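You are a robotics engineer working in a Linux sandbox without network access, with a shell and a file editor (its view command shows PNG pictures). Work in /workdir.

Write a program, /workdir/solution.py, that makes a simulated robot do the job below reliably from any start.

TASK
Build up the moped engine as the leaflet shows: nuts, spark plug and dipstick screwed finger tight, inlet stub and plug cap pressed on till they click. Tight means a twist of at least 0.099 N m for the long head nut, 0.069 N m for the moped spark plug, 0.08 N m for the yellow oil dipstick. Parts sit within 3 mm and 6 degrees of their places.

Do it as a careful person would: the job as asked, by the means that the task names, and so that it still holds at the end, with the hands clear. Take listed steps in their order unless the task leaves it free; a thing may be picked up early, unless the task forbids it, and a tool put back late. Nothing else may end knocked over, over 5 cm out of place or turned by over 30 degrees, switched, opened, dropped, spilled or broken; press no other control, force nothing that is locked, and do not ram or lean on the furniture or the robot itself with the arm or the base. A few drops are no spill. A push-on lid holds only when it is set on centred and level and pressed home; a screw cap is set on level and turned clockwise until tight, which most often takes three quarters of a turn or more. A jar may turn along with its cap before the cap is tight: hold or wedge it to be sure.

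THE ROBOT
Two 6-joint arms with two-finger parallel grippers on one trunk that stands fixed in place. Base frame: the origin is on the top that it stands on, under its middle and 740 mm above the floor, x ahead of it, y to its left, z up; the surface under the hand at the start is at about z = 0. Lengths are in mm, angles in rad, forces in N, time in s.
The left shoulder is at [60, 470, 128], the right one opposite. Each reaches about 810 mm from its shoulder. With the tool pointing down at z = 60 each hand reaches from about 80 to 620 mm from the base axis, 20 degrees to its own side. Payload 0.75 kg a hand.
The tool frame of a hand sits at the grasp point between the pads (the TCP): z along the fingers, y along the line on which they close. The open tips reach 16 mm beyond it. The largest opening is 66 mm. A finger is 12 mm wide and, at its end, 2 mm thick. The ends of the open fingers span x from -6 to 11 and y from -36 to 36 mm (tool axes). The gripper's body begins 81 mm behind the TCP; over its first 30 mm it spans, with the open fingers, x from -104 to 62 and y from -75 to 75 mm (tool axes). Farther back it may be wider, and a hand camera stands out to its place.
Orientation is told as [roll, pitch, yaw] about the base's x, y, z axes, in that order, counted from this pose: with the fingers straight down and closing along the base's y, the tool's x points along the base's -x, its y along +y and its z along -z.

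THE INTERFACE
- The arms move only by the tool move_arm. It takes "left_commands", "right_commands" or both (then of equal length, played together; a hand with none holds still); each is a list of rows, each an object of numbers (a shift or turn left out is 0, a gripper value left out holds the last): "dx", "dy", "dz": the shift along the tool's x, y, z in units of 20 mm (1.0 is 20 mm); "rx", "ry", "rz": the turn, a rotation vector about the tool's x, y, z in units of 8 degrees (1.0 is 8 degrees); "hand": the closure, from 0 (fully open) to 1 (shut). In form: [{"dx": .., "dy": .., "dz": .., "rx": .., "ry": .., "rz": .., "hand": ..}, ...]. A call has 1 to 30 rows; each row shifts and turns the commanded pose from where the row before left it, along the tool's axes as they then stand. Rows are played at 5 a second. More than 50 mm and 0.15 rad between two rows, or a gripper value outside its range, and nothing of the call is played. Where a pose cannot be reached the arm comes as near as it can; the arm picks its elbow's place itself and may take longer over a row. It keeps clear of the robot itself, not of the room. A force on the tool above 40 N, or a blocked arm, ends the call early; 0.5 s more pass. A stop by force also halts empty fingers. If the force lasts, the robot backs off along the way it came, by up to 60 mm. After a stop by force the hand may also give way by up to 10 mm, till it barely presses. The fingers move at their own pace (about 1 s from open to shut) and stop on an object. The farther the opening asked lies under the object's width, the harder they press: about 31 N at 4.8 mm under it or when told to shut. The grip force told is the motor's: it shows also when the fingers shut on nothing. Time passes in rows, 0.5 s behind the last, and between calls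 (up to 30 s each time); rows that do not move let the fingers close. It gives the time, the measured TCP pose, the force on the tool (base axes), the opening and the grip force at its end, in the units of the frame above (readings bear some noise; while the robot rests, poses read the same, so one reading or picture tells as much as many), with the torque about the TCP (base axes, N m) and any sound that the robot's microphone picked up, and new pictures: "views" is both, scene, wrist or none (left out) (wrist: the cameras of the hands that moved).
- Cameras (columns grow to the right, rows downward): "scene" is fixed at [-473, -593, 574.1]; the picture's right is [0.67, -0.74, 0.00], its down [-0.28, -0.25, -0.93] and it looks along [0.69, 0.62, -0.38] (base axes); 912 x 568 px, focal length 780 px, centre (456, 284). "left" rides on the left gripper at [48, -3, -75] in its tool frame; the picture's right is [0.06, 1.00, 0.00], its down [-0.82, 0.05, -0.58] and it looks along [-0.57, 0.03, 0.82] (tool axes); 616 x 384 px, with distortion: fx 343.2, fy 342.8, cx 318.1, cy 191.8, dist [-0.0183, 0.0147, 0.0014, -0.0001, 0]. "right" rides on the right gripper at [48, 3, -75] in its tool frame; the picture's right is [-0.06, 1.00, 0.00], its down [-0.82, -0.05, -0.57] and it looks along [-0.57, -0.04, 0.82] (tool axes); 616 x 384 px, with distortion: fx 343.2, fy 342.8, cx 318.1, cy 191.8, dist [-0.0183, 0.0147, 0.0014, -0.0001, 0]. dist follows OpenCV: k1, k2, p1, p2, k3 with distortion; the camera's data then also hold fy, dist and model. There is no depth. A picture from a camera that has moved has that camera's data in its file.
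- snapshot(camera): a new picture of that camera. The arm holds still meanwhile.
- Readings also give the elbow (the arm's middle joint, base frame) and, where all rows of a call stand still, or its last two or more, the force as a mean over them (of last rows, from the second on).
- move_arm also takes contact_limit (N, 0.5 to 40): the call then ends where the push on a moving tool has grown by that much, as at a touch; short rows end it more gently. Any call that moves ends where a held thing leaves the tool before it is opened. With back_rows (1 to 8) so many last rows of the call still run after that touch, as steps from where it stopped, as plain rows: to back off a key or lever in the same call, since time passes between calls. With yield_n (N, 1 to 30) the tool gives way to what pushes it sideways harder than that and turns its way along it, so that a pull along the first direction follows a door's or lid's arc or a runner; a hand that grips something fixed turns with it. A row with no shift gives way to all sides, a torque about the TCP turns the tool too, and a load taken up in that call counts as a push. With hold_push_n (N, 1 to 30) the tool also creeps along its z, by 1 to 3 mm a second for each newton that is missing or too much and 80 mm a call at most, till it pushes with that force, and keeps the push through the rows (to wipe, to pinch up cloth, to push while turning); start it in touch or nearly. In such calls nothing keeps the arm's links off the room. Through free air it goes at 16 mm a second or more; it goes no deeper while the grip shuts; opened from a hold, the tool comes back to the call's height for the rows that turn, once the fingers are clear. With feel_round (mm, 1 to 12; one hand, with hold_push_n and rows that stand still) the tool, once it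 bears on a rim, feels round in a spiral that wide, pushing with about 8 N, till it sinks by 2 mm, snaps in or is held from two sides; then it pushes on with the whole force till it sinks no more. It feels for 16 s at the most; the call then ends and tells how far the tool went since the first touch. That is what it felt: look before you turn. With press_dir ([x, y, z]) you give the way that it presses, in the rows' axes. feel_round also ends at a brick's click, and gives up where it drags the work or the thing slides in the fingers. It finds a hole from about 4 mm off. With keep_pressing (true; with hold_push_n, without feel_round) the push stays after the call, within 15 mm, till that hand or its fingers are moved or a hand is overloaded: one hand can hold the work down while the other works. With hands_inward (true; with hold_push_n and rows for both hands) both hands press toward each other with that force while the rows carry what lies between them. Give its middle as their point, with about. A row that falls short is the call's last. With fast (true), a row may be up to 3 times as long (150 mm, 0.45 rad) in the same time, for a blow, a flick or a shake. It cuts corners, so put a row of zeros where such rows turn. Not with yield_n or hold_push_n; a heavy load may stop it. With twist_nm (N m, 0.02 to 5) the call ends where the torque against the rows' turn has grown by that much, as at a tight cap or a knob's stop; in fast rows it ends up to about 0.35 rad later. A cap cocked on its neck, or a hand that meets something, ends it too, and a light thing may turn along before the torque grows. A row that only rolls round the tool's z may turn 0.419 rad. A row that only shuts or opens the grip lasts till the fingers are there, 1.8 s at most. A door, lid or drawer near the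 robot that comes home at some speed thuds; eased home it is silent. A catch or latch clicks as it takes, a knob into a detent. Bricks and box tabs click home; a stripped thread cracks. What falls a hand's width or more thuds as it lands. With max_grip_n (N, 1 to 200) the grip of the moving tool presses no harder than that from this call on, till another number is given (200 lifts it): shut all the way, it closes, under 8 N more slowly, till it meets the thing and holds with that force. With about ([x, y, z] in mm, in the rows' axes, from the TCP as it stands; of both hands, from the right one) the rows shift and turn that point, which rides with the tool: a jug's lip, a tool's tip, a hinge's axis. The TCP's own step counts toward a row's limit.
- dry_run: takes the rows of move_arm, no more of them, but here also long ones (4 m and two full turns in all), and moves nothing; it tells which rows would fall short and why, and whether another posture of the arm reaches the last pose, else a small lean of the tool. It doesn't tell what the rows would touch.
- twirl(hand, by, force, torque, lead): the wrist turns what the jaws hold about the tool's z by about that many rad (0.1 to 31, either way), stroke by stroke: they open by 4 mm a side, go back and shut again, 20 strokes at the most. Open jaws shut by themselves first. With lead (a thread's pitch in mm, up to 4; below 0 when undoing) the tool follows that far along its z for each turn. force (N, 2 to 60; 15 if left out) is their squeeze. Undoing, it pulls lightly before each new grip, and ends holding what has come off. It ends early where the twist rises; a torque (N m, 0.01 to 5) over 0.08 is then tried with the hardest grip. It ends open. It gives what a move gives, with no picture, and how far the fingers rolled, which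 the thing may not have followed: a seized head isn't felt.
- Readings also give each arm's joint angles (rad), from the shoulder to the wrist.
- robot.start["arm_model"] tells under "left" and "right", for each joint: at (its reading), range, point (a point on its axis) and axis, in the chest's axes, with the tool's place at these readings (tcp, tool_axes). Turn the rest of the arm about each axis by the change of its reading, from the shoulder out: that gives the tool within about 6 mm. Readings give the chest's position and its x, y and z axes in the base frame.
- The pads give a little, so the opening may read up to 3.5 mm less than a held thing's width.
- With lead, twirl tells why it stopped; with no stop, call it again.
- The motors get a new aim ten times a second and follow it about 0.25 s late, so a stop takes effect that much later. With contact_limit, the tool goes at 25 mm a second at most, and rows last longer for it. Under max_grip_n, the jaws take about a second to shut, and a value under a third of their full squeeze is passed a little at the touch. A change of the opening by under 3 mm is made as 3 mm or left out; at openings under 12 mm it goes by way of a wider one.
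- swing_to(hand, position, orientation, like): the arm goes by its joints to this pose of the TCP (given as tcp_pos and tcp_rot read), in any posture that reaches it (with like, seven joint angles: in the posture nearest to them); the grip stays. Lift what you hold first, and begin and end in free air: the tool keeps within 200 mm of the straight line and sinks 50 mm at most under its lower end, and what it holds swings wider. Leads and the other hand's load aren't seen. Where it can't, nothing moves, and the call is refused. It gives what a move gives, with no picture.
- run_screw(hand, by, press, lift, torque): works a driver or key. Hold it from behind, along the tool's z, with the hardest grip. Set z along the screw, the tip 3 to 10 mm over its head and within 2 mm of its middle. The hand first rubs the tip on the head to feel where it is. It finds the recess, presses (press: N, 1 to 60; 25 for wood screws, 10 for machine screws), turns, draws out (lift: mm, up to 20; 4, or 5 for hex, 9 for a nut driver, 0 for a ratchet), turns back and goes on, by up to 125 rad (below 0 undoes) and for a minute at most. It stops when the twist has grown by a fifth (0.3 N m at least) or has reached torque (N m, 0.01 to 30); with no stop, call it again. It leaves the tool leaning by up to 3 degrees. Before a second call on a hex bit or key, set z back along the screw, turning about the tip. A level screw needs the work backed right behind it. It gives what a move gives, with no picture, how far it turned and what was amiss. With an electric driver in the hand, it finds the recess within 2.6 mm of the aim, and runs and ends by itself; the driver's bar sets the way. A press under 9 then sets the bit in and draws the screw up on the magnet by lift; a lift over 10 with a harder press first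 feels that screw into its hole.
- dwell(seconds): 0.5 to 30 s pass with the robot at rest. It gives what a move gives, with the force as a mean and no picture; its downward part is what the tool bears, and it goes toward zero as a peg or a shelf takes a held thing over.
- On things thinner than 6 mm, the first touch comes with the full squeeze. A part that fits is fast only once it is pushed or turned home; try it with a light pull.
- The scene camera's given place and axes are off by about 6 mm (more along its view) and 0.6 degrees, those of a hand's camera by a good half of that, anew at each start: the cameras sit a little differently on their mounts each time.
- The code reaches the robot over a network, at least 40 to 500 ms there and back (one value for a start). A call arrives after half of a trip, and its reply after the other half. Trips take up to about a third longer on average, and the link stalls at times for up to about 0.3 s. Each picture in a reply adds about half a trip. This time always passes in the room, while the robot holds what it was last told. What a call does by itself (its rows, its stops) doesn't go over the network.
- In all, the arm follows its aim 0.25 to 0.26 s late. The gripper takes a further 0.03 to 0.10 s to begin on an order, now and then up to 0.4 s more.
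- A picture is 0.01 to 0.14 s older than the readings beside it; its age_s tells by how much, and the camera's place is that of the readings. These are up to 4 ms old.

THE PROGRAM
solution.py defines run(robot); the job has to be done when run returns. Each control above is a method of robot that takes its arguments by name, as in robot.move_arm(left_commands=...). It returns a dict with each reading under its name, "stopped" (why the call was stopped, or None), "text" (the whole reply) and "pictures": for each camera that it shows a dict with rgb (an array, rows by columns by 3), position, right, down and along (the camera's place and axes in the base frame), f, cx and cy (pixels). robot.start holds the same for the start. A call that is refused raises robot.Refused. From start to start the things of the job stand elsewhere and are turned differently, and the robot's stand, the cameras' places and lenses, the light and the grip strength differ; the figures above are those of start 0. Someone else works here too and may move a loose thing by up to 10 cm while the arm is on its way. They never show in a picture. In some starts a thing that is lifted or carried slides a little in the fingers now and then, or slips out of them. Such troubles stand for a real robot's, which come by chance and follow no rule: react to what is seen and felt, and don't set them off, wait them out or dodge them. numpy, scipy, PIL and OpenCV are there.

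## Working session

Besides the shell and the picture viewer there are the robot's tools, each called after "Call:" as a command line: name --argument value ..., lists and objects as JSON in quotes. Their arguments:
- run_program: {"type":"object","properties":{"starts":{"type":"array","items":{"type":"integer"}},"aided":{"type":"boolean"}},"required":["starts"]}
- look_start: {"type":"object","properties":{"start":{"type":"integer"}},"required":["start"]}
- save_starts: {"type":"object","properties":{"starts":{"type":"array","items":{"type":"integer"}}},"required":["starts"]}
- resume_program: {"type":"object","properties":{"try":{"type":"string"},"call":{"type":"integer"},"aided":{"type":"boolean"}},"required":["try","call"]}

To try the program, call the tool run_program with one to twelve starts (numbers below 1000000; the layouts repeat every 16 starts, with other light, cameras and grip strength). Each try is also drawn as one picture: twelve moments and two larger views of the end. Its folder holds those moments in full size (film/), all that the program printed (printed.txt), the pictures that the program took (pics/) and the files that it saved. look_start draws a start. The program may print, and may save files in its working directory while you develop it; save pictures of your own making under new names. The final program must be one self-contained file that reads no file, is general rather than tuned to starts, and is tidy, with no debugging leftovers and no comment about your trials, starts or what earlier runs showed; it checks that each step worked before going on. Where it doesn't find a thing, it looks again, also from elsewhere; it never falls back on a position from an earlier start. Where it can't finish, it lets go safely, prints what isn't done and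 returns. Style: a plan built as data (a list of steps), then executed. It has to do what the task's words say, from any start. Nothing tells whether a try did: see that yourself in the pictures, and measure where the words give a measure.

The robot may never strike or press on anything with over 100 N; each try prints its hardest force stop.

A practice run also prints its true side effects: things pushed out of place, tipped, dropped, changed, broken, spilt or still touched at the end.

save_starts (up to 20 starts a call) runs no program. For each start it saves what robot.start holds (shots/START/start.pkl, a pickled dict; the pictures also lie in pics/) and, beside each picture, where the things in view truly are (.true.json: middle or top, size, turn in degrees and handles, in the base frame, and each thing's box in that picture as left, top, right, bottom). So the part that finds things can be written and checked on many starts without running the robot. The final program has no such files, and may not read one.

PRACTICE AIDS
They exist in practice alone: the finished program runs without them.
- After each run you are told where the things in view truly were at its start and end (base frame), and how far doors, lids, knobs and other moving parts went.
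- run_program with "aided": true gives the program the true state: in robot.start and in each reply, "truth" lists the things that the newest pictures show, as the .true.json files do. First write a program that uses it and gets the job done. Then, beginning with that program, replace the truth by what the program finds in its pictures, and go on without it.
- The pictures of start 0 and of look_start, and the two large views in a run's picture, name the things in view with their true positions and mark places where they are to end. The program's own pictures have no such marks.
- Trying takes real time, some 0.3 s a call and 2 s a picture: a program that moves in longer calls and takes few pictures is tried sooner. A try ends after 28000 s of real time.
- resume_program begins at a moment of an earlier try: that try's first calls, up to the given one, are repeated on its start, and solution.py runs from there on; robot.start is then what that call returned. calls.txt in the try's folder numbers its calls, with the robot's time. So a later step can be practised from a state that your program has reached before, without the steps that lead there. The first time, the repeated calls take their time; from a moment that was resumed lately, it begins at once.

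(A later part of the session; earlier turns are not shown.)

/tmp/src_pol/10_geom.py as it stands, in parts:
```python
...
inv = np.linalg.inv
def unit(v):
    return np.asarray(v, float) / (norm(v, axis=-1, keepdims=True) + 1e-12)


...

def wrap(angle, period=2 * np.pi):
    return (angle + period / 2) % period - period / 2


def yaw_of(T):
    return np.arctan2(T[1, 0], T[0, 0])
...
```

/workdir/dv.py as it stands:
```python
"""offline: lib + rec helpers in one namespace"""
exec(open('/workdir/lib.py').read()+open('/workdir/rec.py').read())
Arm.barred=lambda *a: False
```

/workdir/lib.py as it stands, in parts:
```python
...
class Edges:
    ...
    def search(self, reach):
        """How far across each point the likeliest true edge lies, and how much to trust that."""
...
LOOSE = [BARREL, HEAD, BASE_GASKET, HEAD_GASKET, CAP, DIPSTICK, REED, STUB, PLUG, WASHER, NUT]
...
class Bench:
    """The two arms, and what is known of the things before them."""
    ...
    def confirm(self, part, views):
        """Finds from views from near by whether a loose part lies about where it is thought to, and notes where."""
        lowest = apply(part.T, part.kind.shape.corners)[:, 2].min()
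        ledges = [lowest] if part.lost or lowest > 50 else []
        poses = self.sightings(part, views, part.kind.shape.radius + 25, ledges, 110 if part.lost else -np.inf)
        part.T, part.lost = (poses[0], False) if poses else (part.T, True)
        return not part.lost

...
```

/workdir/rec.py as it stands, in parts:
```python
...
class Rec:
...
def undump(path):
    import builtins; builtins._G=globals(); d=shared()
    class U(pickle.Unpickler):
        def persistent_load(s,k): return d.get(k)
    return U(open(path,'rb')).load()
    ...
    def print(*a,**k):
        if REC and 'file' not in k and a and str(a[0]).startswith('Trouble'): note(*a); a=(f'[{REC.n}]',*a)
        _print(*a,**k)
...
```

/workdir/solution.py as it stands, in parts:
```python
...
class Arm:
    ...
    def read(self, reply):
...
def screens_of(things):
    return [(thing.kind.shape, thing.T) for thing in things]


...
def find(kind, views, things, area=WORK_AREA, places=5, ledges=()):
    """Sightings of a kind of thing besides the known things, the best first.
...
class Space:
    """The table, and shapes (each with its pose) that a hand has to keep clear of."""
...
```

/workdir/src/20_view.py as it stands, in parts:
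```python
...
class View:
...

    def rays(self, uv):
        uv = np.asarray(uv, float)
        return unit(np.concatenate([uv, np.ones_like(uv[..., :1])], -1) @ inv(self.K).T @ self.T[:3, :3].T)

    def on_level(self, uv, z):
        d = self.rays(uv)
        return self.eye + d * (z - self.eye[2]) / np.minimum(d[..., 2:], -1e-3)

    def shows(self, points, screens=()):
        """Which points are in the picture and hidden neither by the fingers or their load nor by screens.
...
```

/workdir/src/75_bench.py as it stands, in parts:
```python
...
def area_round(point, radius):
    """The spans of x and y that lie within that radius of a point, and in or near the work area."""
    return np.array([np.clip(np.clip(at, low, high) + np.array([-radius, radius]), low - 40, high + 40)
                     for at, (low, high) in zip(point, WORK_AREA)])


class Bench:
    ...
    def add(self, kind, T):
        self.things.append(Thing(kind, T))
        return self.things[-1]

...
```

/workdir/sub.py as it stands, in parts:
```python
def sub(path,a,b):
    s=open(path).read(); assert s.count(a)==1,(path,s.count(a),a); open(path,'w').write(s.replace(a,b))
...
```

```bash
cd /workdir; diff -ru src_bak_ctx17 src | cut -c1-170 | head -420
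```

```text
diff -ru src_bak_ctx17/10_geom.py src/10_geom.py
--- src_bak_ctx17/10_geom.py	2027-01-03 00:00:28.818733529 +0000
+++ src/10_geom.py	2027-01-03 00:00:28.837258292 +0000
@@ -1,3 +1,9 @@
+"""Builds up the moped engine as its leaflet shows.
+
+The hand cameras first look over the bench; that calibrates both arms and finds the things by their shapes.
+PLAN lists the parts in the leaflet's order. Each is looked at from near by, picked up, lined up with its guide,
+then laid on, pressed home or screwed tight, and at last looked at again before the next one is begun.
+"""
 from copy import copy
 from functools import cached_property, lru_cache
 from itertools import islice, product
diff -ru src_bak_ctx17/20_view.py src/20_view.py
--- src_bak_ctx17/20_view.py	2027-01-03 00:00:28.818661229 +0000
+++ src/20_view.py	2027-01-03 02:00:21.254201422 +0000
@@ -135,6 +135,11 @@
         fine = np.clip(0.5 * (after - before) / np.maximum(2 * top - before - after, 1e-6), -0.5, 0.5)
         return offsets[k] + fine * (offsets[1] - offsets[0]), merit.any(1) * top ** 2 / (top ** 2 + 2.5)
 
+    def found(self):
+        """For each point, the length in pixels that lies on a true edge."""
+        d, trust = self.search(1.0)
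+        return self.pixels * trust * np.exp(-0.5 * (d / 0.9) ** 2)
+
     def jacobian(self, T):
         """Pixels across each point for each unit of nudge to T."""
         view, z = self.view, self.view.depth(self.points)[:, None]
@@ -168,9 +173,5 @@
         if reach <= 0.8:
             break
         reach = max(0.8, reach / 1.7)
-    found = total = 0.0
-    for e in seen:
-        d, trust = e.search(1.0)
-        found += (e.pixels * trust * np.exp(-0.5 * (d / 0.9) ** 2)).sum()
-        total += e.pixels.sum()
-    return T, found / (total + 30), total
+    total = sum(e.pixels.sum() for e in seen)
+    return T, sum(e.found().sum() for e in seen) / (total + 30), total
diff -ru src_bak_ctx17/30_arm.py src/30_arm.py
--- src_bak_ctx17/30_arm.py	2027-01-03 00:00:28.818703549 +0000
+++ src/30_arm.py	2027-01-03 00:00:28.837437338 +0000
@@ -152,7 +152,8 @@
     def commands(self, steps):
         """The robot's rows for steps, each a change of pose in the tool's axes."""
         rows = [(*step[:3, 3] / 20, *log(step[:3, :3]) / (8 * DEG), 1 - self.opening / WIDEST) for step in steps]
-        return {self.hand + "_commands": [dict(zip(("dx", "dy", "dz", "rx", "ry", "rz", "hand"), map(float, row))) for row in rows]}
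+        keys = "dx", "dy", "dz", "rx", "ry", "rz", "hand"
+        return {self.hand + "_commands": [dict(zip(keys, map(float, row))) for row in rows]}
 
     def rows(self, steps, look=False, **options):
         """Plays steps, and raises Trouble if the arm or its load does not follow."""
diff -ru src_bak_ctx17/50_parts.py src/50_parts.py
--- src_bak_ctx17/50_parts.py	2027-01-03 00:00:28.818765164 +0000
+++ src/50_parts.py	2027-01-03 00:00:36.279109997 +0000
@@ -33,7 +33,8 @@
 
 
 def leaflet(x, left, right, depth):
-    return np.array([(x + back, y, z) for back, z in ((0, 0), (0, 3), (151, 265), (154, 265), (depth, 0)) for y in (left, right)])
+    section = (0, 0), (0, 3), (151, 265), (154, 265), (depth, 0)
+    return np.array([(x + back, y, z) for back, z in section for y in (left, right)])
 
 
 ENGINE = Kind("engine", "red", Shape(
@@ -53,13 +54,15 @@
     leaflet(135, -660, -1100, 200), block(100, 90, 0, 12, 10, -598), block(92, 74, 12, 60, 6, -598),
     block(15, 15, 60, 74, 80, -536), block(80, 120, 0, 150, 10, -848)]))
 RACK = Kind("gasket rack", "wood", Shape(
-    [block(100, 44.7, 0, 12), block(95, 3.5, 12, 24, y=13), block(95, 3.5, 12, 24, y=-13)], spacing=3), 2, floors=(0,), patch=slice(1))
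+    [block(100, 44.7, 0, 12), block(95, 3.5, 12, 24, y=13), block(95, 3.5, 12, 24, y=-13)], spacing=3),
+    2, floors=(0,), patch=slice(1))
 STAND = Kind("robot's stand", "grey", Shape([], bulk=[
     rod(53, 0, 62), rod(35, 62, 100), np.r_[circle(31, 100, x=-7), circle(31, 550, x=-157)],
     *(rod(r, low, high, *at[:2], n=16) for at in SHOULDER.values() for r, low, high in ((110, 0, 25), (65, 25, 170)))]))
 REED = Kind("reed block", "yellow", Shape(
-    [np.r_[oblong(13.5, 2, 0), oblong(13.5, 9.5, 16.5), oblong(13.5, 9.5, 28)], block(20.4, 17.5, 28, 30.5), rod(12.9, 30.5, 44.7)],
-    [circle(10.3, 44.7)]), 2, 4, rests=[(0, 0), (64, 0), (108, 0), (76, 90), (118, 90), (180, 0)], patch=slice(1, 3))
+    [np.r_[oblong(13.5, 2, 0), oblong(13.5, 9.5, 16.5), oblong(13.5, 9.5, 28)], block(20.4, 17.5, 28, 30.5),
+     rod(12.9, 30.5, 44.7)], [circle(10.3, 44.7)]),
+    2, 4, rests=[(0, 0), (64, 0), (108, 0), (76, 90), (118, 90), (180, 0)], patch=slice(1, 3))
 STUB = Kind("inlet stub", "grey", Shape(
     [rod(17.6, 0, 31.7), rod(18, 3.3, 10), rod(18, 21.7, 28.5)], [circle(13.7, 31.7), circle(13.7, 0)[::-1]]),
     0, rests=[(0, 0), (20, 0), (90, 0)])
@@ -87,4 +90,5 @@
 PLUG = Kind("spark plug", "grey", Shape(
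     [rod(7, 0, 10.5), rod(9.5, 10.5, 19), rod(11.9, 19, 26.5, n=6), np.r_[rod(5.75, 26.5, 56.6, n=20), circle(4.6, 57.8, n=20)],
      np.r_[rod(2.9, 57.8, 64.9, n=16), circle(2, 65.8, n=16)]]), 6, rests=[(0, 0), (100, 0)], floors=(0, 12, 31.5))
-CAP = Kind("plug cap", "red", Shape([np.r_[rod(9.5, 0, 39), circle(8, 41)], rod(5.8, 41, 51.7)]), 0, rests=[(90, 0), (0, 0)], patch=slice(1))
+CAP = Kind("plug cap", "red", Shape(
+    [np.r_[rod(9.5, 0, 39), circle(8, 41)], rod(5.8, 41, 51.7)]), 0, rests=[(90, 0), (0, 0)], patch=slice(1))
diff -ru src_bak_ctx17/55_find.py src/55_find.py
--- src_bak_ctx17/55_find.py	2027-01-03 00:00:28.818796826 +0000
+++ src/55_find.py	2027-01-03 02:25:04.317111161 +0000
@@ -28,6 +28,10 @@
     def middle(self):
         return apply(self.T, self.kind.shape.middle)
 
+    @property
+    def on_engine(self):
+        return self.middle[2] > 90
+
 
 def screens_of(things):
     return [(thing.kind.shape, thing.T) for thing in things]
@@ -64,14 +68,30 @@
     return cv2.getStructuringElement(cv2.MORPH_ELLIPSE, (size, size))
 
 
+def unexplained(view, screens, breadth):
+    """Where in the view an edge would be none of these shapes' own, which are taken as so many pixels broad."""
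+    mask = view.free.copy()
+    for shape, T in screens:
+        edges = Edges(shape, T, view, screens)
+        run = edges.across[:, ::-1] * (0.7, -0.7) * edges.pixels[:, None]
+        cv2.polylines(mask, np.stack([edges.uv - run, edges.uv + run], 1).round().astype(np.int32), False, 0, breadth)
+    return mask
+
+
+def stands_out(shape, T, views, screens):
+    """Tells whether the outline of a shape shows also where the edges of the screens cannot pass for it."""
+    outlines = (Edges(shape, T, view, screens) for view in views)
+    seen = [(e, sample(unexplained(e.view, screens, 5), e.uv)) for e in outlines if len(e.uv)]
+    return sum(e.found() @ own for e, own in seen) > 0.35 * (sum(e.pixels @ own for e, own in seen) + 30)
+
+
 def bare_pixels(view, screens):
     """Where the view shows these shapes, with no edges on them but their own."""
-    covered, expected = np.zeros((2, *view.free.shape), np.uint8)
+    covered = np.zeros(view.free.shape, np.uint8)
     for shape, T in screens:
         for solid in shape.solids:
             paint(view, apply(T, solid), covered, 1)
-        expected[tuple(Edges(shape, T, view, screens).uv.round().astype(int).T[::-1])] = 1
-    edges = (norm(np.concatenate(slopes(view), 2), axis=2) > 2.5) * view.free * (1 - cv2.dilate(expected, disc(5)))
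+    edges = (norm(np.concatenate(slopes(view), 2), axis=2) > 2.5) * unexplained(view, screens, 3)
     return covered > cv2.morphologyEx(cv2.medianBlur(edges, 3), cv2.MORPH_CLOSE, disc(15))
 
 
@@ -125,7 +145,7 @@
     patch = np.concatenate(kind.patches)
     middle = (patch.min(0) + patch.max(0)) / 2
     step = min(20 * DEG, 6 / norm(patch - middle, axis=1).max())
-    tilts = (15, 32, 50, 70) if kind.flat else (25, 50) if kind.small else ()
+    tilts = (15, 32, 50, 70) if kind.flat else (24, 46, 68) if kind.small else ()
     for tilt, spin in [*kind.rests, *product(tilts * fallen, (0,) if kind.small else (0, 30, 60))]:
         period = 2 * np.pi if tilt % 180 else 2 * np.pi / kind.turns if kind.turns else step / 2
         yaws = np.linspace(-period / 2, period / 2, int(period / step) + 1, endpoint=False)
@@ -220,7 +240,7 @@
     """
     backdrop = [thing for thing in things if thing.mounted and ledges and kind.colour == "grey"]
     votes, screens, guesses, found = Votes(kind.colour, views, things, area, backdrop), screens_of(things), [], []
-    space = Space(screens)
+    space, stand = Space(screens), Space([(STAND.shape, np.eye(4))], table=False)
     for A in attitudes(kind, bool(ledges)):
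         lowest, kernel = apply(A, kind.shape.corners)[:, 2].min(), stencil(kind, A)
         for floor in {*kind.floors, *ledges}:
@@ -231,8 +251,10 @@
             peaks = np.flatnonzero((answer == cv2.dilate(answer, np.ones((9, 9)))) & (answer > 0.12))
             guesses += [(answer.flat[i], shift(votes.x.flat[i], votes.y.flat[i], floor - lowest), A)
                         for i in peaks[np.argsort(-answer.flat[peaks])[:2 * places]]]
+    if ledges:
+        guesses = [(answer, P, A) for answer, P, A in guesses if not space.buries(P[:3, 3]) and not stand.buries(P[:3, 3], -24)]
     guesses.sort(key=lambda guess: -guess[0])
-    guesses = [guess for guess in guesses if guess[0] > 0.4 * guesses[0][0] and not (ledges and space.buries(guess[1][:3, 3]))]
+    guesses = [guess for guess in guesses if guess[0] > 0.4 * guesses[0][0]]
     size = kind.shape.radius
     while guesses and len(found) < places:
         best, place = guesses[0][0], guesses[0][1][:3, 3]
@@ -240,8 +262,8 @@
         poses = [P @ A for (answer, P, A), near in zip(guesses, here) if near and answer > 0.65 * best][:80]
         guesses = [guess for guess, near in zip(guesses, here) if not near]
         seen_by = best_views(place + Z * (0 if kind.small else kind.height / 2), views, screens)
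-        unlike = []
-        for _, T in sorted((slide(kind.shape, T, seen_by[:3], min(4 + size / 8, 13), screens) for T in poses), key=lambda s: -s[0]):
+        slid, unlike = [slide(kind.shape, T, seen_by[:3], min(4 + size / 8, 13), screens) for T in poses], []
+        for _, T in sorted(slid, key=lambda s: -s[0]):
             if all(norm(gap(T, U) / np.repeat((7, 0.5), 3)) > 1 for U in unlike):
                 unlike.append(T)
         found.append(weightiest(kind, unlike[:5], seen_by, screens))
diff -ru src_bak_ctx17/60_room.py src/60_room.py
--- src_bak_ctx17/60_room.py	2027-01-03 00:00:28.818844794 +0000
+++ src/60_room.py	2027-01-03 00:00:28.838033411 +0000
@@ -4,7 +4,8 @@
 
 # The fingers' rail with its housing, the camera, a bracket across from it, and the wrist.
 HAND_SHAPE = [np.r_[block(17, 75, -101, -75), block(34, 32, -135, -92, x=-4)], block(20, 12, -95, -73, x=41.5),
-              np.r_[oblong(9, 23, -92, x=-93), oblong(36, 23, -104, x=-68), oblong(26, 23, -141, x=-58)], block(32, 32, -200, -135)]
+              np.r_[oblong(9, 23, -92, x=-93), oblong(36, 23, -104, x=-68), oblong(26, 23, -141, x=-58)],
+              block(32, 32, -200, -135)]
 AMPLE = 25.0
 
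 
@@ -126,7 +127,8 @@
     for margin in (14, 8):
         options = ([T for before, T in zip([start] + way, way) if min(norm(gap(before, T)), norm(gap(T, goal))) > 1e-6] + [goal]
                    for way in ways())
-        for stops in islice((stops for stops in options if all(clear(A, B, margin) for A, B in zip([start] + stops, stops))), 25):
+        clear_ones = (stops for stops in options if all(clear(A, B, margin) for A, B in zip([start] + stops, stops)))
+        for stops in islice(clear_ones, 25):
             if "short" not in arm.rehearse(stops, margin - 8):
                 return stops
     raise Trouble(f"the {arm.hand} hand finds no clear way")
diff -ru src_bak_ctx17/65_grips.py src/65_grips.py
--- src_bak_ctx17/65_grips.py	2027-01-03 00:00:28.818830589 +0000
+++ src/65_grips.py	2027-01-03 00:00:28.838123510 +0000
@@ -30,7 +30,8 @@
 
 
 LEANS = (0, 20, -20, 32, -32, 44, -44)
-GASKET_HOLDS = Holds(Waist(-3, 61, [0, 90]), spare=[Waist(1, 7.3, [a for a in range(0, 360, 15) if a % 90 in (0, 15, 75)], out=26.9)], leans=LEANS)
+GASKET_RING = Waist(1, 7.3, [a for a in range(0, 360, 15) if a % 90 in (0, 15, 75)], out=26.9)
+GASKET_HOLDS = Holds(Waist(-3, 61, [0, 90]), spare=[GASKET_RING], leans=LEANS)
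 HOLDS = {
     REED: Holds(Waist(33, 25.8), [Waist(18, 27, [0]), Waist(22, 19, [90])], [Waist(39, 25.8)], stands=False, leans=LEANS),
     STUB: Holds(Waist(17, 36), [Waist(6, 36, give=12)],
diff -ru src_bak_ctx17/70_choice.py src/70_choice.py
--- src_bak_ctx17/70_choice.py	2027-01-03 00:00:28.818857916 +0000
+++ src/70_choice.py	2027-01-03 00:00:28.838355495 +0000
@@ -33,8 +33,8 @@
     """Where in the air the taker can take over the part: its pose, the end taken and one of the grips; or None."""
     giving = inv(held)
     hand = Space([(hand_shape(round(width)), giving), (hand_shape(round(width + 10)), giving @ shift(z=-10))], table=False)
-    grips = [(min(hand.clearance(end @ grip.T @ shift(z=-back), hand_clouds(round(grip.width + 12))) for back in (0, 25)), end, grip)
-             for end in ends_of(kind, np.eye(4)) for grip in grips
+    grips = [(min(hand.clearance(end @ grip.T @ shift(z=-back), clouds) for back in (0, 25)), end, grip)
+             for end in ends_of(kind, np.eye(4)) for grip in grips for clouds in [hand_clouds(round(grip.width + 12))]
              if grip.upright and grip.T[:3, 2] @ end[:3, :3].T @ giving[:3, 2] < 0.5]
     grips = sorted((option for option in grips if option[0] > 1), key=lambda option: -option[0])[:8]
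     random, options = np.random.default_rng(0), []
@@ -63,6 +63,7 @@
     spots = [(min(space.free_round(x, y), ample) / 12 + sum(comfort(a, tool_at((x, y, 40))) for a in arm.team.values())
               - norm((x - 160, y + 30 * SIDE[arm.hand])) / 100, x, y) for x in range(80, 330, 12) for y in range(-120, 121, 12)]
     corners = np.r_[shape.corners, apply(inv(arm.held) @ shift(z=1.5), np.concatenate(fingers(arm.width + 10)))]
+    clouds = hand_clouds(round(arm.width + 12)) + carried(arm)[-1:]
     for lying, (_, x, y) in product((squared @ picked, picked, DOWN @ arm.held), sorted(spots, reverse=True)[:30]):
         lowest = apply(lying, corners)[:, 2].min()
         lying, options = pose(-apply(lying, shape.middle) * (1, 1, 0) - Z * lowest) @ lying, []
@@ -70,7 +71,7 @@
             T = shift(x, y) @ turn(Z, yaw) @ lying
             tool = T @ inv(arm.held)
             score = comfort(arm, tool) + comfort(arm, shift(z=STANDOFF) @ tool)
-            if score > -np.inf and space.leeway(arm, shift(z=8) @ tool, hand_clouds(round(arm.width + 12)) + carried(arm)[-1:]) > 4:
+            if score > -np.inf and space.leeway(arm, shift(z=8) @ tool, clouds) > 4:
                 options.append((score, T))
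         if options:
             return max(options, key=lambda option: option[0])[1]
diff -ru src_bak_ctx17/75_bench.py src/75_bench.py
--- src_bak_ctx17/75_bench.py	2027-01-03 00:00:28.818903299 +0000
+++ src/75_bench.py	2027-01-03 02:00:21.254889036 +0000
@@ -27,7 +27,7 @@
 
 def area_round(point, radius):
     """The spans of x and y that lie within that radius of a point, and in or near the work area."""
-    return np.array([np.clip(np.clip(at, low, high) + np.array([-radius, radius]), low - 70, high + 70)
+    return np.array([np.clip(np.clip(at, low, high) + np.array([-radius, radius]), low - 40, high + 40)
                      for at, (low, high) in zip(point, WORK_AREA)])
 
 
@@ -149,11 +149,13 @@
         if not views:
             return []
         kind, others = part.kind, self.others(part)
-        screens = screens_of(others)
-        space, found = Space(screens), find(kind, views, others, area_round(part.middle, radius), 3 if radius < 100 else 7, ledges)
+        screens, area = screens_of(others), area_round(part.middle, radius)
+        space, found = Space(screens), find(kind, views, others, area, 3 if radius < 100 else min(5 + radius // 50, 16), ledges)
         found.append(weightiest(kind, [slide(kind.shape, part.T, views, 4, screens)[1]], views, screens))
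         found = [s for s in found if s.credible and s.evidence > evidence
                  and space.clearance(s.T, [(kind.shape.cloud, 0)]) < 7 and not space.buries(s.middle + 6 * Z, 1.5)]
+        if ledges and kind.small and kind.colour == "grey":
+            found = [s for s in found if stands_out(kind.shape, s.T, best_views(s.middle, views, screens), screens)]
         poses = [at_rest(kind, s.T) for s in sorted(found, key=lambda s: -s.weight)]
         return [T @ turn(Z, np.pi / 2 * round(yaw_of(inv(T) @ part.T) * 2 / np.pi) * (kind is BARREL)) for T in poses]
 
@@ -172,7 +174,8 @@
         """Further pictures of those places within that radius of a lost part that the views show least."""
         screens, chosen = screens_of(self.others(part)), []
         space, spots = Space(screens), self.random.uniform(*area_round(part.middle, 0.8 * radius).T, (400, 2))
-        places = np.array([(x, y, z + 3) for (x, y), z in product(spots, (0, 12, *LEDGES)) if space.bears((x, y, z))]).reshape(-1, 3)
+        points = np.array([(x, y, z) for (x, y), z in product(spots, (0, 12, *LEDGES))])
+        places = points[list(map(space.bears, points))] + 3 * Z
 
         def shown(view):
             return view.shows(places, screens) * np.minimum(330 / norm(places - view.eye, axis=1), 1) ** 2
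diff -ru src_bak_ctx17/80_hands.py src/80_hands.py
--- src_bak_ctx17/80_hands.py	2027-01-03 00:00:28.818887314 +0000
+++ src/80_hands.py	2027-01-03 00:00:28.839528693 +0000
@@ -33,7 +33,8 @@
             slid, better = refit((shift(x) @ T for x in (0, -2.5, 2.5)), 1.5, 0.8, 1.2, 0.008, 0.03)
         else:
             turns = product(np.radians(range(-12, 13, 6)), np.radians(range(-8, 9, 4)))
-            slid, better = refit((nudge(T @ pivot, np.r_[0, 0, 0, 0, angles]) @ inv(pivot) for angles in turns), 2, 0.8, 2, 0.02, 0.06)
+            starts = (nudge(T @ pivot, np.r_[0, 0, 0, 0, angles]) @ inv(pivot) for angles in turns)
+            slid, better = refit(starts, 2, 0.8, 2, 0.02, 0.06)
         if better > quality + 0.08:
             arm.grasped, T, quality = slid, slid, better
     if kind.turns == 6:
@@ -134,12 +135,11 @@
     arm.set_fingers(opening)
     part.misses.append((arm, part.T @ grip.T))
     part.T = at_rest(part.kind, last_look(bench, arm, part, part.T, grip, (1.5, 1.5, 0.5, 0.02, 0.02, 0.04)))
-    on_engine = part.middle[2] > 90
     if part.kind.small or part.picked is None:
         part.picked = part.T
     arm.hold(part, grip, close_on(arm, part, part.T, grip))
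     part.misses = []
-    arm.go(shift(z=STANDOFF) @ arm.tool if on_engine else arm.tool @ shift(z=-STANDOFF), look=True, free=False)
+    arm.go(shift(z=STANDOFF) @ arm.tool if part.on_engine else arm.tool @ shift(z=-STANDOFF), look=True, free=False)
     refit_held(arm)
 
 
@@ -168,7 +168,8 @@
     """Leaves the load on the table where both arms get at it; a large one goes back to its first place if it can."""
     def suits(spot):
         tool = spot @ inv(arm.held)
-        return comfort(arm, tool) + comfort(arm, shift(z=20) @ tool) + min(space.clearance(tool, hand_clouds(round(arm.width))), 4)
+        room = space.clearance(tool, hand_clouds(round(arm.width)))
+        return comfort(arm, tool) + comfort(arm, shift(z=20) @ tool) + min(room, 4)
 
     part, space = arm.load, bench.space(arm)
     turns = 0 if part.kind.small or in_the_open else part.kind.turns
@@ -210,9 +211,8 @@
     ground = np.r_[part.middle[:2], cloud[:, 2].min() - 11]
     needed = min(space.clearance(np.eye(4), core), 0) - 0.1
     for way in map(heading, np.radians(range(0, 360, 15))):
-        reach = 0
-        while reach < 60 and space.clearance(pose(way * (reach + 2)), core) > needed and space.buries(ground + way * (reach + 7)):
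-            reach += 2
+        reach = next((d for d in range(0, 60, 2)
+                      if space.clearance(pose(way * (d + 2)), core) <= needed or not space.buries(ground + way * (d + 7))), 60)
         for distance in range(reach, 3, -max(reach // 4, 3)):
             part.T = pose(way * distance) @ T
             pick = pick_for(bench, part, final)
@@ -229,7 +229,8 @@
     space, hand, options = Space(screens_of(bench.others(part))), hand_clouds(0), []
     ways = sorted((way for way in ways_out(bench, part, final, space) if way[0] > least), key=lambda way: -way[0])[:12]
     top = np.r_[part.middle[:2], apply(part.T, part.kind.shape.corners)[:, 2].max()]
-    for yaw, toward, side, lean, off in bench.random.uniform(0, (*[2 * np.pi] * 3, 1, 5 * part.kind.flat), (1500 * bool(ways), 5)):
+    touches = bench.random.uniform(0, (*[2 * np.pi] * 3, 1, 5 * part.kind.flat), (1500 * bool(ways), 5))
+    for yaw, toward, side, lean, off in touches:
         leaning = turn(heading(toward), lean ** 2) @ tool_at((0, 0, 0), yaw)
         tips = apply(leaning, np.concatenate(fingers(0)))
         tool = pose(top + off * heading(side) - tips[tips[:, 2] < tips[:, 2].min() + 1].mean(0)) @ leaning
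@@ -254,6 +255,12 @@
     return bool(options)
 
 
+def cornered(part, pick):
+    """Tells whether a small part lies so that it may be better drawn out than picked up where it is."""
+    awkward = pick is None or part.kind.flat and not pick[2].upright
+    return part.kind.small and (awkward or part.on_engine and (part.kind.flat or bool(part.misses)))
+
+
 def fetch(bench, part, final):
     """Finds a loose part and picks it up; gives the arm that has it."""
     pick = pick_for(bench, part, final)
@@ -262,9 +269,8 @@
     if part.kind is BARREL:
         bench.orient(arm, part)
     for drags_left in (2, 1, 0):
-        pick, on_engine = pick_for(bench, part, final), part.middle[2] > 90
-        cornered = part.kind.small and (pick is None or part.kind.flat and (on_engine or not pick[2].upright) or on_engine and part.misses)
-        if not (drags_left and cornered and drag_out(bench, part, final, pick[0] + 1 if pick else -np.inf)):
+        pick = pick_for(bench, part, final)
+        if not (drags_left and cornered(part, pick) and drag_out(bench, part, final, pick[0] + 1 if pick else -np.inf)):
             break
     if pick is None:
         raise Trouble(f"no hand can get at the {part.kind.name}")
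@@ -280,8 +286,9 @@
         arm = next((arm for arm in bench.arms.values() if arm.load), None) or fetch(bench, part, final)
         if arm.load is part and arm.grip in final[arm]:
             return arm
-        place = arm.load is part and arm.grip.waist in HOLDS[step.kind].low and \
-            meeting(arm, arm.other, step.kind, arm.held, arm.grip.width, final[arm.other], Space(screens_of(bench.others(part))))
+        space = Space(screens_of(bench.others(part)))
+        passable = arm.load is part and arm.grip.waist in HOLDS[step.kind].low
+        place = passable and meeting(arm, arm.other, step.kind, arm.held, arm.grip.width, final[arm.other], space)
         if place:
             hand_over(bench, arm, *place)
         else:
diff -ru src_bak_ctx17/85_mount.py src/85_mount.py
--- src_bak_ctx17/85_mount.py	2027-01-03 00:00:28.818870586 +0000
+++ src/85_mount.py	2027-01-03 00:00:28.839939295 +0000
@@ -177,7 +177,8 @@
         return best_fit(kind, [fit(kind.shape, T, views, spread, 6.0, screens) for T in starts], views, screens)
 
     turns = np.arange(0, 2 * np.pi / kind.turns - 0.01, 0.35) if step.fixing == "screw" else [0]
-    T, merit = look_for((seated @ shift(z=z) @ turn(Z, spin) for z in (0, 3.5, 7) for spin in turns), (1.5, 1.5, 2, 0.04, 0.04, 0.2))
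+    starts = [seated @ shift(z=z) @ turn(Z, spin) for z in (0, 3.5, 7) for spin in turns]
+    T, merit = look_for(starts, (1.5, 1.5, 2, 0.04, 0.04, 0.2))
     off = apply(inv(seat), T[:3, 3]) / (1.7 if step.fixing == "press" and part.fast else 1)
     if merit > needed and norm(off[:2]) < 4.5 and off[2] < 2.8 and angle_between(T[:3, 2], seat[:3, 2]) < 5 * DEG:
         part.T = frame(T[:3, 3], seat[:3, 2], T[:3, 0])
diff -ru src_bak_ctx17/90_run.py src/90_run.py
--- src_bak_ctx17/90_run.py	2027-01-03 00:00:28.818917544 +0000
+++ src/90_run.py	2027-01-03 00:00:28.840289412 +0000
@@ -30,9 +30,10 @@
 
 
 def succeeds(action, *arguments):
+    """Tells whether the action works out; pictures that give a fit nothing to work on are a trouble, too."""
     try:
         action(*arguments)
-    except Trouble as trouble:
+    except (Trouble, ValueError, IndexError, cv2.error) as trouble:
         print(f"Trouble: {trouble}.")
         return False
     return True
```

```bash
cd /workdir; cat > ed_tmp.py <<'EOF'
from sub import *
sub('src/75_bench.py', """        screens, area = screens_of(others), area_round(part.middle, radius)
        space, found = Space(screens), find(kind, views, others, area, 3 if radius < 100 else min(5 + radius // 50, 16), ledges)
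""", """        screens, places = screens_of(others), 3 if radius < 100 else min(5 + int(radius / 50), 16)
        space, found = Space(screens), find(kind, views, others, area_round(part.middle, radius), places, ledges)
""")
sub('src/10_geom.py', """def wrap(angle, period=2 * np.pi):
    return (angle + period / 2) % period - period / 2


""", "")
sub('src/20_view.py', """    def rays(self, uv):
        uv = np.asarray(uv, float)
        return unit(np.concatenate([uv, np.ones_like(uv[..., :1])], -1) @ inv(self.K).T @ self.T[:3, :3].T)

    def on_level(self, uv, z):
        d = self.rays(uv)
        return self.eye + d * (z - self.eye[2]) / np.minimum(d[..., 2:], -1e-3)

""", "")
EOF
python3 ed_tmp.py; grep -n "rays\|on_level\|wrap(" -r src exp/full.py st.py | cut -c1-150; python3 build.py final; python3 build.py; wc solution.py; cat st.py | head -60
cat > unused.py <<'EOF'
import ast,re
s=open('solution.py').read(); t=ast.parse(s)
names=set()
for n in ast.walk(t):
    if isinstance(n,(ast.FunctionDef,ast.ClassDef)): names.add(n.name)
for n in t.body:
    if isinstance(n,ast.Assign):
        for x in ast.walk(n.targets[0]):
            if isinstance(x,ast.Name): names.add(x.id)
    if isinstance(n,(ast.Import,ast.ImportFrom)):
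        for a in n.names: names.add(a.asname or a.name)
print([n for n in names if len(re.findall(r'\b'+n+r'\b',s))<2])
EOF
python3 unused.py; python3 -m pyflakes solution.py 2>&1 | head
```

```text
  2442  15987 121410 solution.py
"""offline: a bench from an old checkpoint, brought up to the present classes"""
from dv import *
import glob
def bench_at(path):
    b=undump(path)
    for t in b.things:
        for k,v in (('lost',False),('seat',None),('picked',t.T),('fitter',None),('guided',False),('misses',[]),('fast',False)): t.__dict__.setdefault(k,v)
    for a in b.arms.values():
        a.__dict__.setdefault('heard',''); a.__dict__.setdefault('span',a.width)
    b.__dict__.setdefault('random',np.random.default_rng(0))
    return b
def draw(view,items,scale=1):
    im=(255*(view.rgb/255.)**.7).astype(np.uint8); im=cv2.resize(im,None,fx=scale,fy=scale,interpolation=cv2.INTER_CUBIC)
    for shape,T,col in items:
        for p in (Edges(shape,T,view).uv+0.5)*scale-0.5: cv2.circle(im,(int(p[0]*16),int(p[1]*16)),8,col,-1,cv2.LINE_AA,4)
    return im[::-1,::-1,::-1].copy()
def sheet(ims,cols=2):
    while len(ims)%cols: ims.append(ims[0]*0)
    cv2.imwrite('/tmp/m.png',np.vstack([np.hstack(ims[i:i+cols]) for i in range(0,len(ims),cols)]))
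[]
python3.13: No module named pyflakes
```

```bash
cd /workdir; cat an59.py | head -50; ls runs/050_start15/ck | head -50 | tr '\n' ' '; cat src/90_run.py
```

```text
"""an59.py glob [maxradius]: sightings on the search dumps"""
from st import *
for f in sorted(glob.glob(f'runs/{sys.argv[1]}*search.pkl')):
    things,i,views,radius,ledges,tr=undump(f); part=things[i]
    if radius>float(sys.argv[2]) or len(sys.argv)>3 and sys.argv[3] not in part.kind.name: continue
    b=Bench.__new__(Bench); b.things=things; t=time.time(); E=inv(things[1].T)
    r=b.sightings(part,views,radius,LEDGES if len(ledges)>1 else ledges,*([110] if len(ledges)==1 else []))
    tr=[c for c in tr if all(norm(x.middle-c)>12 for x in things if x.kind is part.kind and x is not part)]
    print(f[9:].replace('/dbg/',' ')[:-11],part.kind.name[-6:],f'r{radius:.0f} n{len(views)}',*[f'{apply(E@T,part.kind.shape.middle).round().astype(int).tolist()}t{angle_between(T[:3,2],Z)/DEG:.0f}'.replace(' ','') for T in r[:3]],'| true',*[str(apply(E,c).round().astype(int).tolist()).replace(' ','') for c in tr[:1]],f'{time.time()-t:.0f}s',flush=True)
100.pkl 137.pkl 167.pkl 201.pkl 221.pkl 236.pkl 253.pkl 270.pkl 291.pkl 30.pkl 302.pkl 318.pkl 329.pkl 355.pkl 373.pkl 406.pkl 409.pkl 497.pkl 567.pkl 570.pkl 73.pkl list.txt 

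# ------------------------------------------------------------------ the job

ATTEMPTS = 10


def back_off(bench, step, part):
    """After a trouble: gets the hands into free air. A part that is not on its guide is put down, if it is small or askew."""
    seat = bench.engine.T @ step.seat
    if part.lost and part.seat is None and norm((part.middle - seat[:3, 3])[:2]) < 60:
        part.seat, part.fitter = seat, bench.nearest_arm(seat[:3, 3])
    for arm in sorted(bench.arms.values(), key=lambda arm: bool(arm.load)):
        if arm.load and part.guided:
            leave(arm, step)
        elif arm.load:
            if part.seat is not None:
                arm.go(shift(z=max(step.entry + HOVER - height_over(part.seat, arm), 0)) @ arm.tool, free=False)
                part.seat = None
            bench.retire(arm.other)
            arm.look()
            check_hold(bench, arm, closely=True)
            if part.kind.small or askew(arm, 3.5, 3.5 * DEG):
                park(bench, arm)
        else:
            if arm.opening == 0:
                arm.set_fingers(arm.width + 10)
            if bench.space(arm).clearance(arm.tool, carried(arm)) < 8:
                arm.draw_back(arm.tool, STANDOFF)


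def succeeds(action, *arguments):
    """Tells whether the action works out; pictures that give a fit nothing to work on are a trouble, too."""
    try:
        action(*arguments)
    except (Trouble, ValueError, IndexError, cv2.error) as trouble:
        print(f"Trouble: {trouble}.")
        return False
    return True


def make_room(bench, step):
    """Sets aside those parts for a step that the earlier steps would box in."""
    final, built = final_grips(bench, step), [(s.kind.shape, bench.engine.T @ s.seat) for s in PLAN[:PLAN.index(step)]]
    for part in [thing for thing in bench.things if thing.kind is step.kind]:
        for _ in range(3):
            now, later = pick_for(bench, part, final), pick_for(bench, part, final, built)
            if not now or later and later[0] > now[0] - 1.4:
                break
            if not succeeds(lambda: park(bench, fetch(bench, part, final))):
                succeeds(back_off, bench, step, part)


def carry_out(bench, step):
    """Works at a step until it is done, or has failed too often."""
    part = choose_part(bench, step)
    for _ in range(ATTEMPTS):
        unseen = part.lost and part.seat is not None
        if not unseen and not succeeds(mount, bench, step, part):
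            succeeds(back_off, bench, step, part)
        in_hand = any(arm.load for arm in bench.arms.values())
        if part.seat is not None and not in_hand and succeeds(check_mounted, bench, step, part):
            return
    raise Trouble(f"the {step.kind.name} could not be mounted")


def stand_down(bench, arm):
    """Puts down what the hand still holds, at need right below it, and takes the hand away."""
    if arm.load and not succeeds(park, bench, arm) and arm.load:
        space, tool = bench.space(arm), arm.tool
        while space.clearance(shift(z=-2) @ tool, carried(arm)) > -1 and arm.joints(shift(z=-2) @ tool) is not None:
            tool = shift(z=-2) @ tool
        arm.go(tool, pace=0.6, free=False)
        let_go(arm)
    bench.retire(arm)


def run(robot):
    bench, left = Bench(robot), list(PLAN)
    if succeeds(bench.survey) or succeeds(bench.survey, 25):
        for step in {step.kind: step for step in reversed(PLAN[1:]) if step.kind.small}.values():
            make_room(bench, step)
        while left and succeeds(carry_out, bench, left[0]):
            left.pop(0)
    for arm in bench.arms.values():
        succeeds(stand_down, bench, arm)
    print("Not done: " + ", ".join(step.kind.name for step in left) + "." if left else "The engine is built up.")
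```

```bash
cd /workdir; cat > an64.py <<'EOF'
from st import *
fs=sorted(glob.glob('runs/050_start15/dbg/*search.pkl'))
print(len(fs))
things,i,views,radius,ledges,tr=undump(fs[0])
b=Bench.__new__(Bench); b.things=things
for part in things:
    if part.kind in LOOSE:
        t=time.time(); T=part.T; 
        for lost in (False,True):
            part.lost=lost
            print(part.kind.name, lost, round(part.kind.shape.radius+25,1), b.confirm(part,views), round(time.time()-t,1)); part.T=T; part.lost=False
EOF
OMP_NUM_THREADS=1 timeout 400 python3 an64.py 2>&1 | tail -40 | cut -c1-150
```

```text
12
barrel False 101.1 True 3.0
barrel True 101.1 True 5.5
cylinder head False 87.5 True 2.7
cylinder head True 87.5 True 5.5
green base gasket False 73.1 False 1.7
green base gasket True 73.1 False 4.1
copper head gasket False 73.1 True 2.5
copper head gasket True 73.1 True 5.3
plug cap False 52.5 False 0.1
plug cap True 52.5 False 0.4
dipstick False 51.6 False 0.7
dipstick True 51.6 False 1.4
reed block False 53.1 False 0.9
reed block True 53.1 False 1.8
inlet stub False 48.7 False 0.6
inlet stub True 48.7 False 1.3
spark plug False 58.6 True 0.7
spark plug True 58.6 False 1.9
washer False 33.5 False 0.0
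washer True 33.5 False 0.2
washer False 33.5 False 0.0
washer True 33.5 False 0.2
washer False 33.5 False 0.0
washer True 33.5 False 0.2
washer False 33.5 False 0.0
washer True 33.5 False 0.2
head nut False 40.3 False 0.1
head nut True 40.3 False 0.3
head nut False 40.3 False 0.1
head nut True 40.3 False 0.3
head nut False 40.3 False 0.1
head nut True 40.3 False 0.3
head nut False 40.3 False 0.1
head nut True 40.3 False 0.3
```

Call:
run_program --starts '[66,67,68,69]'

```text
start 66: the program ran to its end; ended at 2975 s after 1446 calls; force stops 0; side effects: none; picture: runs/052_start66/film.png
truly, at the start (base frame, mm): green base gasket middle [275.0, 446.0, 25.0], turned -100.0 degrees; cylinder barrel middle [181.0, 291.0, 35.0], turned 173.0 degrees; copper head gasket middle [383.0, 427.0, 25.0], turned -100.0 degrees; cylinder head middle [330.0, 282.0, 18.0], turned -107.0 degrees; thick head washer middle [223.0, -176.0, 22.0], turned -89.0 degrees; thick head washer middle [224.0, -216.0, 22.0], turned -89.0 degrees; thick head washer middle [225.0, -256.0, 22.0], turned -89.0 degrees; thick head washer middle [225.0, -296.0, 22.0], turned -89.0 degrees; reed valve block middle [177.0, -167.0, 23.0], turned -6.0 degrees; long head nut middle [242.0, -330.0, 19.0], turned -9.0 degrees; long head nut middle [188.0, -350.0, 7.0], turned -155.0 degrees; long head nut middle [199.0, -102.0, 7.0], turned 118.0 degrees; black inlet stub middle [277.0, -157.0, 28.0], turned -177.0 degrees; yellow oil dipstick middle [341.0, -281.0, 26.0], turned 59.0 degrees; moped spark plug middle [381.0, -262.0, 64.0], turned -89.0 degrees; red plug cap middle [374.0, -139.0, 10.0], turned 87.0 degrees
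truly, at the end (base frame, mm): cylinder barrel middle [295.0, 115.0, 137.0], turned -90.0 degrees; cylinder head middle [295.0, 105.0, 191.0], turned -90.0 degrees; thick head washer middle [323.0, 76.0, 196.0], turned -94.0 degrees; thick head washer middle [267.0, 133.0, 196.0], turned -95.0 degrees; thick head washer middle [267.0, 77.0, 196.0], turned -95.0 degrees; reed valve block middle [295.0, 21.0, 89.0], turned 90.0 degrees; long head nut middle [267.0, 77.0, 211.0], turned -21.0 degrees; long head nut middle [267.0, 133.0, 211.0], turned -60.0 degrees; long head nut middle [323.0, 77.0, 211.0], turned -69.0 degrees; black inlet stub middle [295.0, 21.0, 112.0], turned -137.0 degrees; yellow oil dipstick middle [295.0, -41.0, 100.0], turned 75.0 degrees; moped spark plug middle [295.0, 105.0, 211.0], turned 0.0 degrees; red plug cap middle [295.0, 105.0, 246.0], turned -75.0 degrees; jet needle middle [375.0, -433.0, 44.0], turned -90.0 degrees; brass float middle [302.0, -445.0, 38.0], turned -90.0 degrees; float chamber lid middle [237.0, -492.0, 32.0], turned -90.0 degrees
Trouble: the fingers missed the head nut.
The engine is built up.

start 67: the program ran to its end; ended at 2893 s after 1483 calls; force stops 0; side effects: none; picture: runs/052_start67/film.png
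truly, at the start (base frame, mm): green base gasket middle [368.0, 383.0, 25.0], turned -112.0 degrees; cylinder barrel middle [128.0, 231.0, 35.0], turned -1.0 degrees; copper head gasket middle [470.0, 342.0, 25.0], turned -112.0 degrees; cylinder head middle [141.0, 85.0, 18.0], turned -77.0 degrees; thick head washer middle [225.0, -152.0, 22.0], turned -90.0 degrees; thick head washer middle [225.0, -192.0, 22.0], turned -90.0 degrees; thick head washer middle [225.0, -232.0, 22.0], turned -90.0 degrees; thick head washer middle [225.0, -272.0, 22.0], turned -90.0 degrees; reed valve block middle [397.0, 33.0, 23.0], turned -173.0 degrees; long head nut middle [319.0, -340.0, 19.0], turned -138.0 degrees; long head nut middle [219.0, -103.0, 7.0], turned -87.0 degrees; long head nut middle [126.0, -171.0, 7.0], turned -72.0 degrees; black inlet stub middle [336.0, -94.0, 16.0], turned 102.0 degrees; yellow oil dipstick middle [166.0, -122.0, 14.0], turned 125.0 degrees; moped spark plug middle [381.0, -240.0, 64.0], turned -90.0 degrees; red plug cap middle [150.0, -70.0, 10.0], turned -76.0 degrees
truly, at the end (base frame, mm): cylinder barrel middle [295.0, 115.0, 137.0], turned -90.0 degrees; cylinder head middle [296.0, 105.0, 191.0], turned 90.0 degrees; thick head washer middle [323.0, 77.0, 196.0], turned -99.0 degrees; thick head washer middle [323.0, 133.0, 196.0], turned -91.0 degrees; reed valve block middle [295.0, 21.0, 89.0], turned -90.0 degrees; long head nut middle [323.0, 77.0, 211.0], turned -67.0 degrees; long head nut middle [323.0, 133.0, 211.0], turned 51.0 degrees; long head nut middle [267.0, 77.0, 211.0], turned -19.0 degrees; long head nut middle [267.0, 133.0, 211.0], turned -73.0 degrees; black inlet stub middle [295.0, 21.0, 112.0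], turned 91.0 degrees; yellow oil dipstick middle [295.0, -41.0, 100.0], turned 60.0 degrees; moped spark plug middle [296.0, 105.0, 211.0], turned -14.0 degrees; red plug cap middle [296.0, 105.0, 246.0], turned -76.0 degrees; jet needle middle [375.0, -433.0, 44.0], turned -90.0 degrees; brass float middle [302.0, -445.0, 38.0], turned -90.0 degrees; float chamber lid middle [237.0, -492.0, 32.0], turned -90.0 degrees
Trouble: the washer slipped out of the fingers.
The engine is built up.

start 68: the program ran to its end; ended at 3119 s after 1508 calls; force stops 0; side effects: none; picture: runs/052_start68/film.png
truly, at the start (base frame, mm): green base gasket middle [347.0, 415.0, 25.0], turned -86.0 degrees; cylinder barrel middle [126.0, 203.0, 35.0], turned 67.0 degrees; copper head gasket middle [456.0, 423.0, 25.0], turned -86.0 degrees; cylinder head middle [315.0, 279.0, 18.0], turned 15.0 degrees; thick head washer middle [225.0, -152.0, 22.0], turned -90.0 degrees; thick head washer middle [225.0, -192.0, 22.0], turned -90.0 degrees; thick head washer middle [225.0, -232.0, 22.0], turned -90.0 degrees; thick head washer middle [225.0, -272.0, 22.0], turned -90.0 degrees; reed valve block middle [336.0, -260.0, 35.0], turned -2.0 degrees; long head nut middle [407.0, 10.0, 7.0], turned -137.0 degrees; long head nut middle [78.0, -170.0, 7.0], turned 64.0 degrees; long head nut middle [488.0, -300.0, 7.0], turned -16.0 degrees; long head nut middle [491.0, -205.0, 7.0], turned -39.0 degrees; black inlet stub middle [210.0, -90.0, 16.0], turned -126.0 degrees; yellow oil dipstick middle [309.0, -100.0, 14.0], turned 36.0 degrees; moped spark plug middle [381.0, -240.0, 64.0], turned -90.0 degrees
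truly, at the end (base frame, mm): cylinder barrel middle [296.0, 115.0, 137.0], turned -91.0 degrees; cylinder head middle [294.0, 105.0, 191.0], turned 90.0 degrees; thick head washer middle [324.0, 77.0, 196.0], turned -93.0 degrees; thick head washer middle [323.0, 133.0, 196.0], turned -94.0 degrees; reed valve block middle [295.0, 21.0, 89.0], turned -90.0 degrees; long head nut middle [323.0, 133.0, 211.0], turned 5.0 degrees; long head nut middle [267.0, 133.0, 211.0], turned -59.0 degrees; long head nut middle [323.0, 77.0, 211.0], turned -11.0 degrees; long head nut middle [267.0, 77.0, 211.0], turned -76.0 degrees; black inlet stub middle [295.0, 21.0, 112.0], turned 87.0 degrees; yellow oil dipstick middle [295.0, -41.0, 100.0], turned 60.0 degrees; moped spark plug middle [294.0, 105.0, 211.0], turned -14.0 degrees; red plug cap middle [294.0, 105.0, 246.0], turned -29.0 degrees; jet needle middle [375.0, -433.0, 44.0], turned -90.0 degrees; brass float middle [302.0, -445.0, 38.0], turned -90.0 degrees; float chamber lid middle [237.0, -492.0, 32.0], turned -90.0 degrees
Trouble: the reed block slipped out of the fingers.
Trouble: the dipstick slipped out of the fingers.
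Trouble: the dipstick does not sit on its seat.
Trouble: the barrel does not go in.
Trouble: the barrel slipped out of the fingers.
Trouble: the barrel slipped out of the fingers.
The engine is built up.

start 69: the program ran to its end; ended at 2951 s after 1434 calls; force stops 0; side effects: none; picture: runs/052_start69/film.png
truly, at the start (base frame, mm): green base gasket middle [396.0, 409.0, 25.0], turned -56.0 degrees; cylinder barrel middle [146.0, 96.0, 35.0], turned 138.0 degrees; copper head gasket middle [487.0, 471.0, 25.0], turned -56.0 degrees; cylinder head middle [212.0, 332.0, 18.0], turned 9.0 degrees; thick head washer middle [229.0, -109.0, 22.0], turned -89.0 degrees; thick head washer middle [230.0, -149.0, 22.0], turned -89.0 degrees; thick head washer middle [230.0, -189.0, 22.0], turned -89.0 degrees; thick head washer middle [231.0, -229.0, 22.0], turned -89.0 degrees; reed valve block middle [330.0, -278.0, 35.0], turned 109.0 degrees; long head nut middle [399.0, 38.0, 7.0], turned 17.0 degrees; long head nut middle [348.0, -169.0, 19.0], turned -8.0 degrees; long head nut middle [371.0, -44.0, 7.0], turned -126.0 degrees; long head nut middle [217.0, -289.0, 19.0], turned 178.0 degrees; black inlet stub middle [210.0, -23.0, 20.0], turned -85.0 degrees; yellow oil dipstick middle [472.0, -270.0, 15.0], turned 138.0 degrees; moped spark plug middle [386.0, -194.0, 64.0], turned -89.0 degrees
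truly, at the end (base frame, mm): cylinder barrel middle [295.0, 165.0, 137.0], turned -90.0 degrees; cylinder head middle [295.0, 155.0, 191.0], turned 90.0 degrees; thick head washer middle [323.0, 127.0, 196.0], turned -99.0 degrees; thick head washer middle [267.0, 183.0, 196.0], turned -96.0 degrees; reed valve block middle [295.0, 71.0, 89.0], turned -90.0 degrees; long head nut middle [267.0, 127.0, 211.0], turned -22.0 degrees; long head nut middle [267.0, 183.0, 211.0], turned -58.0 degrees; long head nut middle [323.0, 127.0, 211.0], turned -10.0 degrees; black inlet stub middle [295.0, 71.0, 112.0], turned -35.0 degrees; yellow oil dipstick middle [295.0, 9.0, 100.0], turned 105.0 degrees; moped spark plug middle [295.0, 155.0, 211.0], turned -30.0 degrees; red plug cap middle [295.0, 155.0, 246.0], turned -42.0 degrees; jet needle middle [375.0, -383.0, 44.0], turned -90.0 degrees; brass float middle [302.0, -395.0, 38.0], turned -90.0 degrees; float chamber lid middle [237.0, -442.0, 32.0], turned -90.0 degrees; slide spring middle [375.0, -443.0, 35.0], turned -90.0 degrees
Trouble: the green base gasket does not go in.
Trouble: the spark plug sits askew in the fingers.
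The engine is built up.
```

```bash
cd /workdir; cp solution.py final_v2.py; ls runs/052_start66 runs/052_start66/film | tr '\n' ' '; grep -n -i "twirl\|twist\|click\|crack\|thud" runs/052_start66/calls.txt | cut -c1-220 | head -12; python3 - <<'EOF'
from PIL import Image
im=Image.open('runs/052_start66/film.png'); print(im.size)
EOF
```

```text
runs/052_start66: calls.txt film film.png pics printed.txt solution.py  runs/052_start66/film: 00_0s.png 01_57s.png 02_176s.png 03_278s.png 04_436s.png 05_669s.png 06_1019s.png 07_1260s.png 08_1551s.png 09_1906s.png 10_2608s.png 11_2975s.png (1280, 1000)
```

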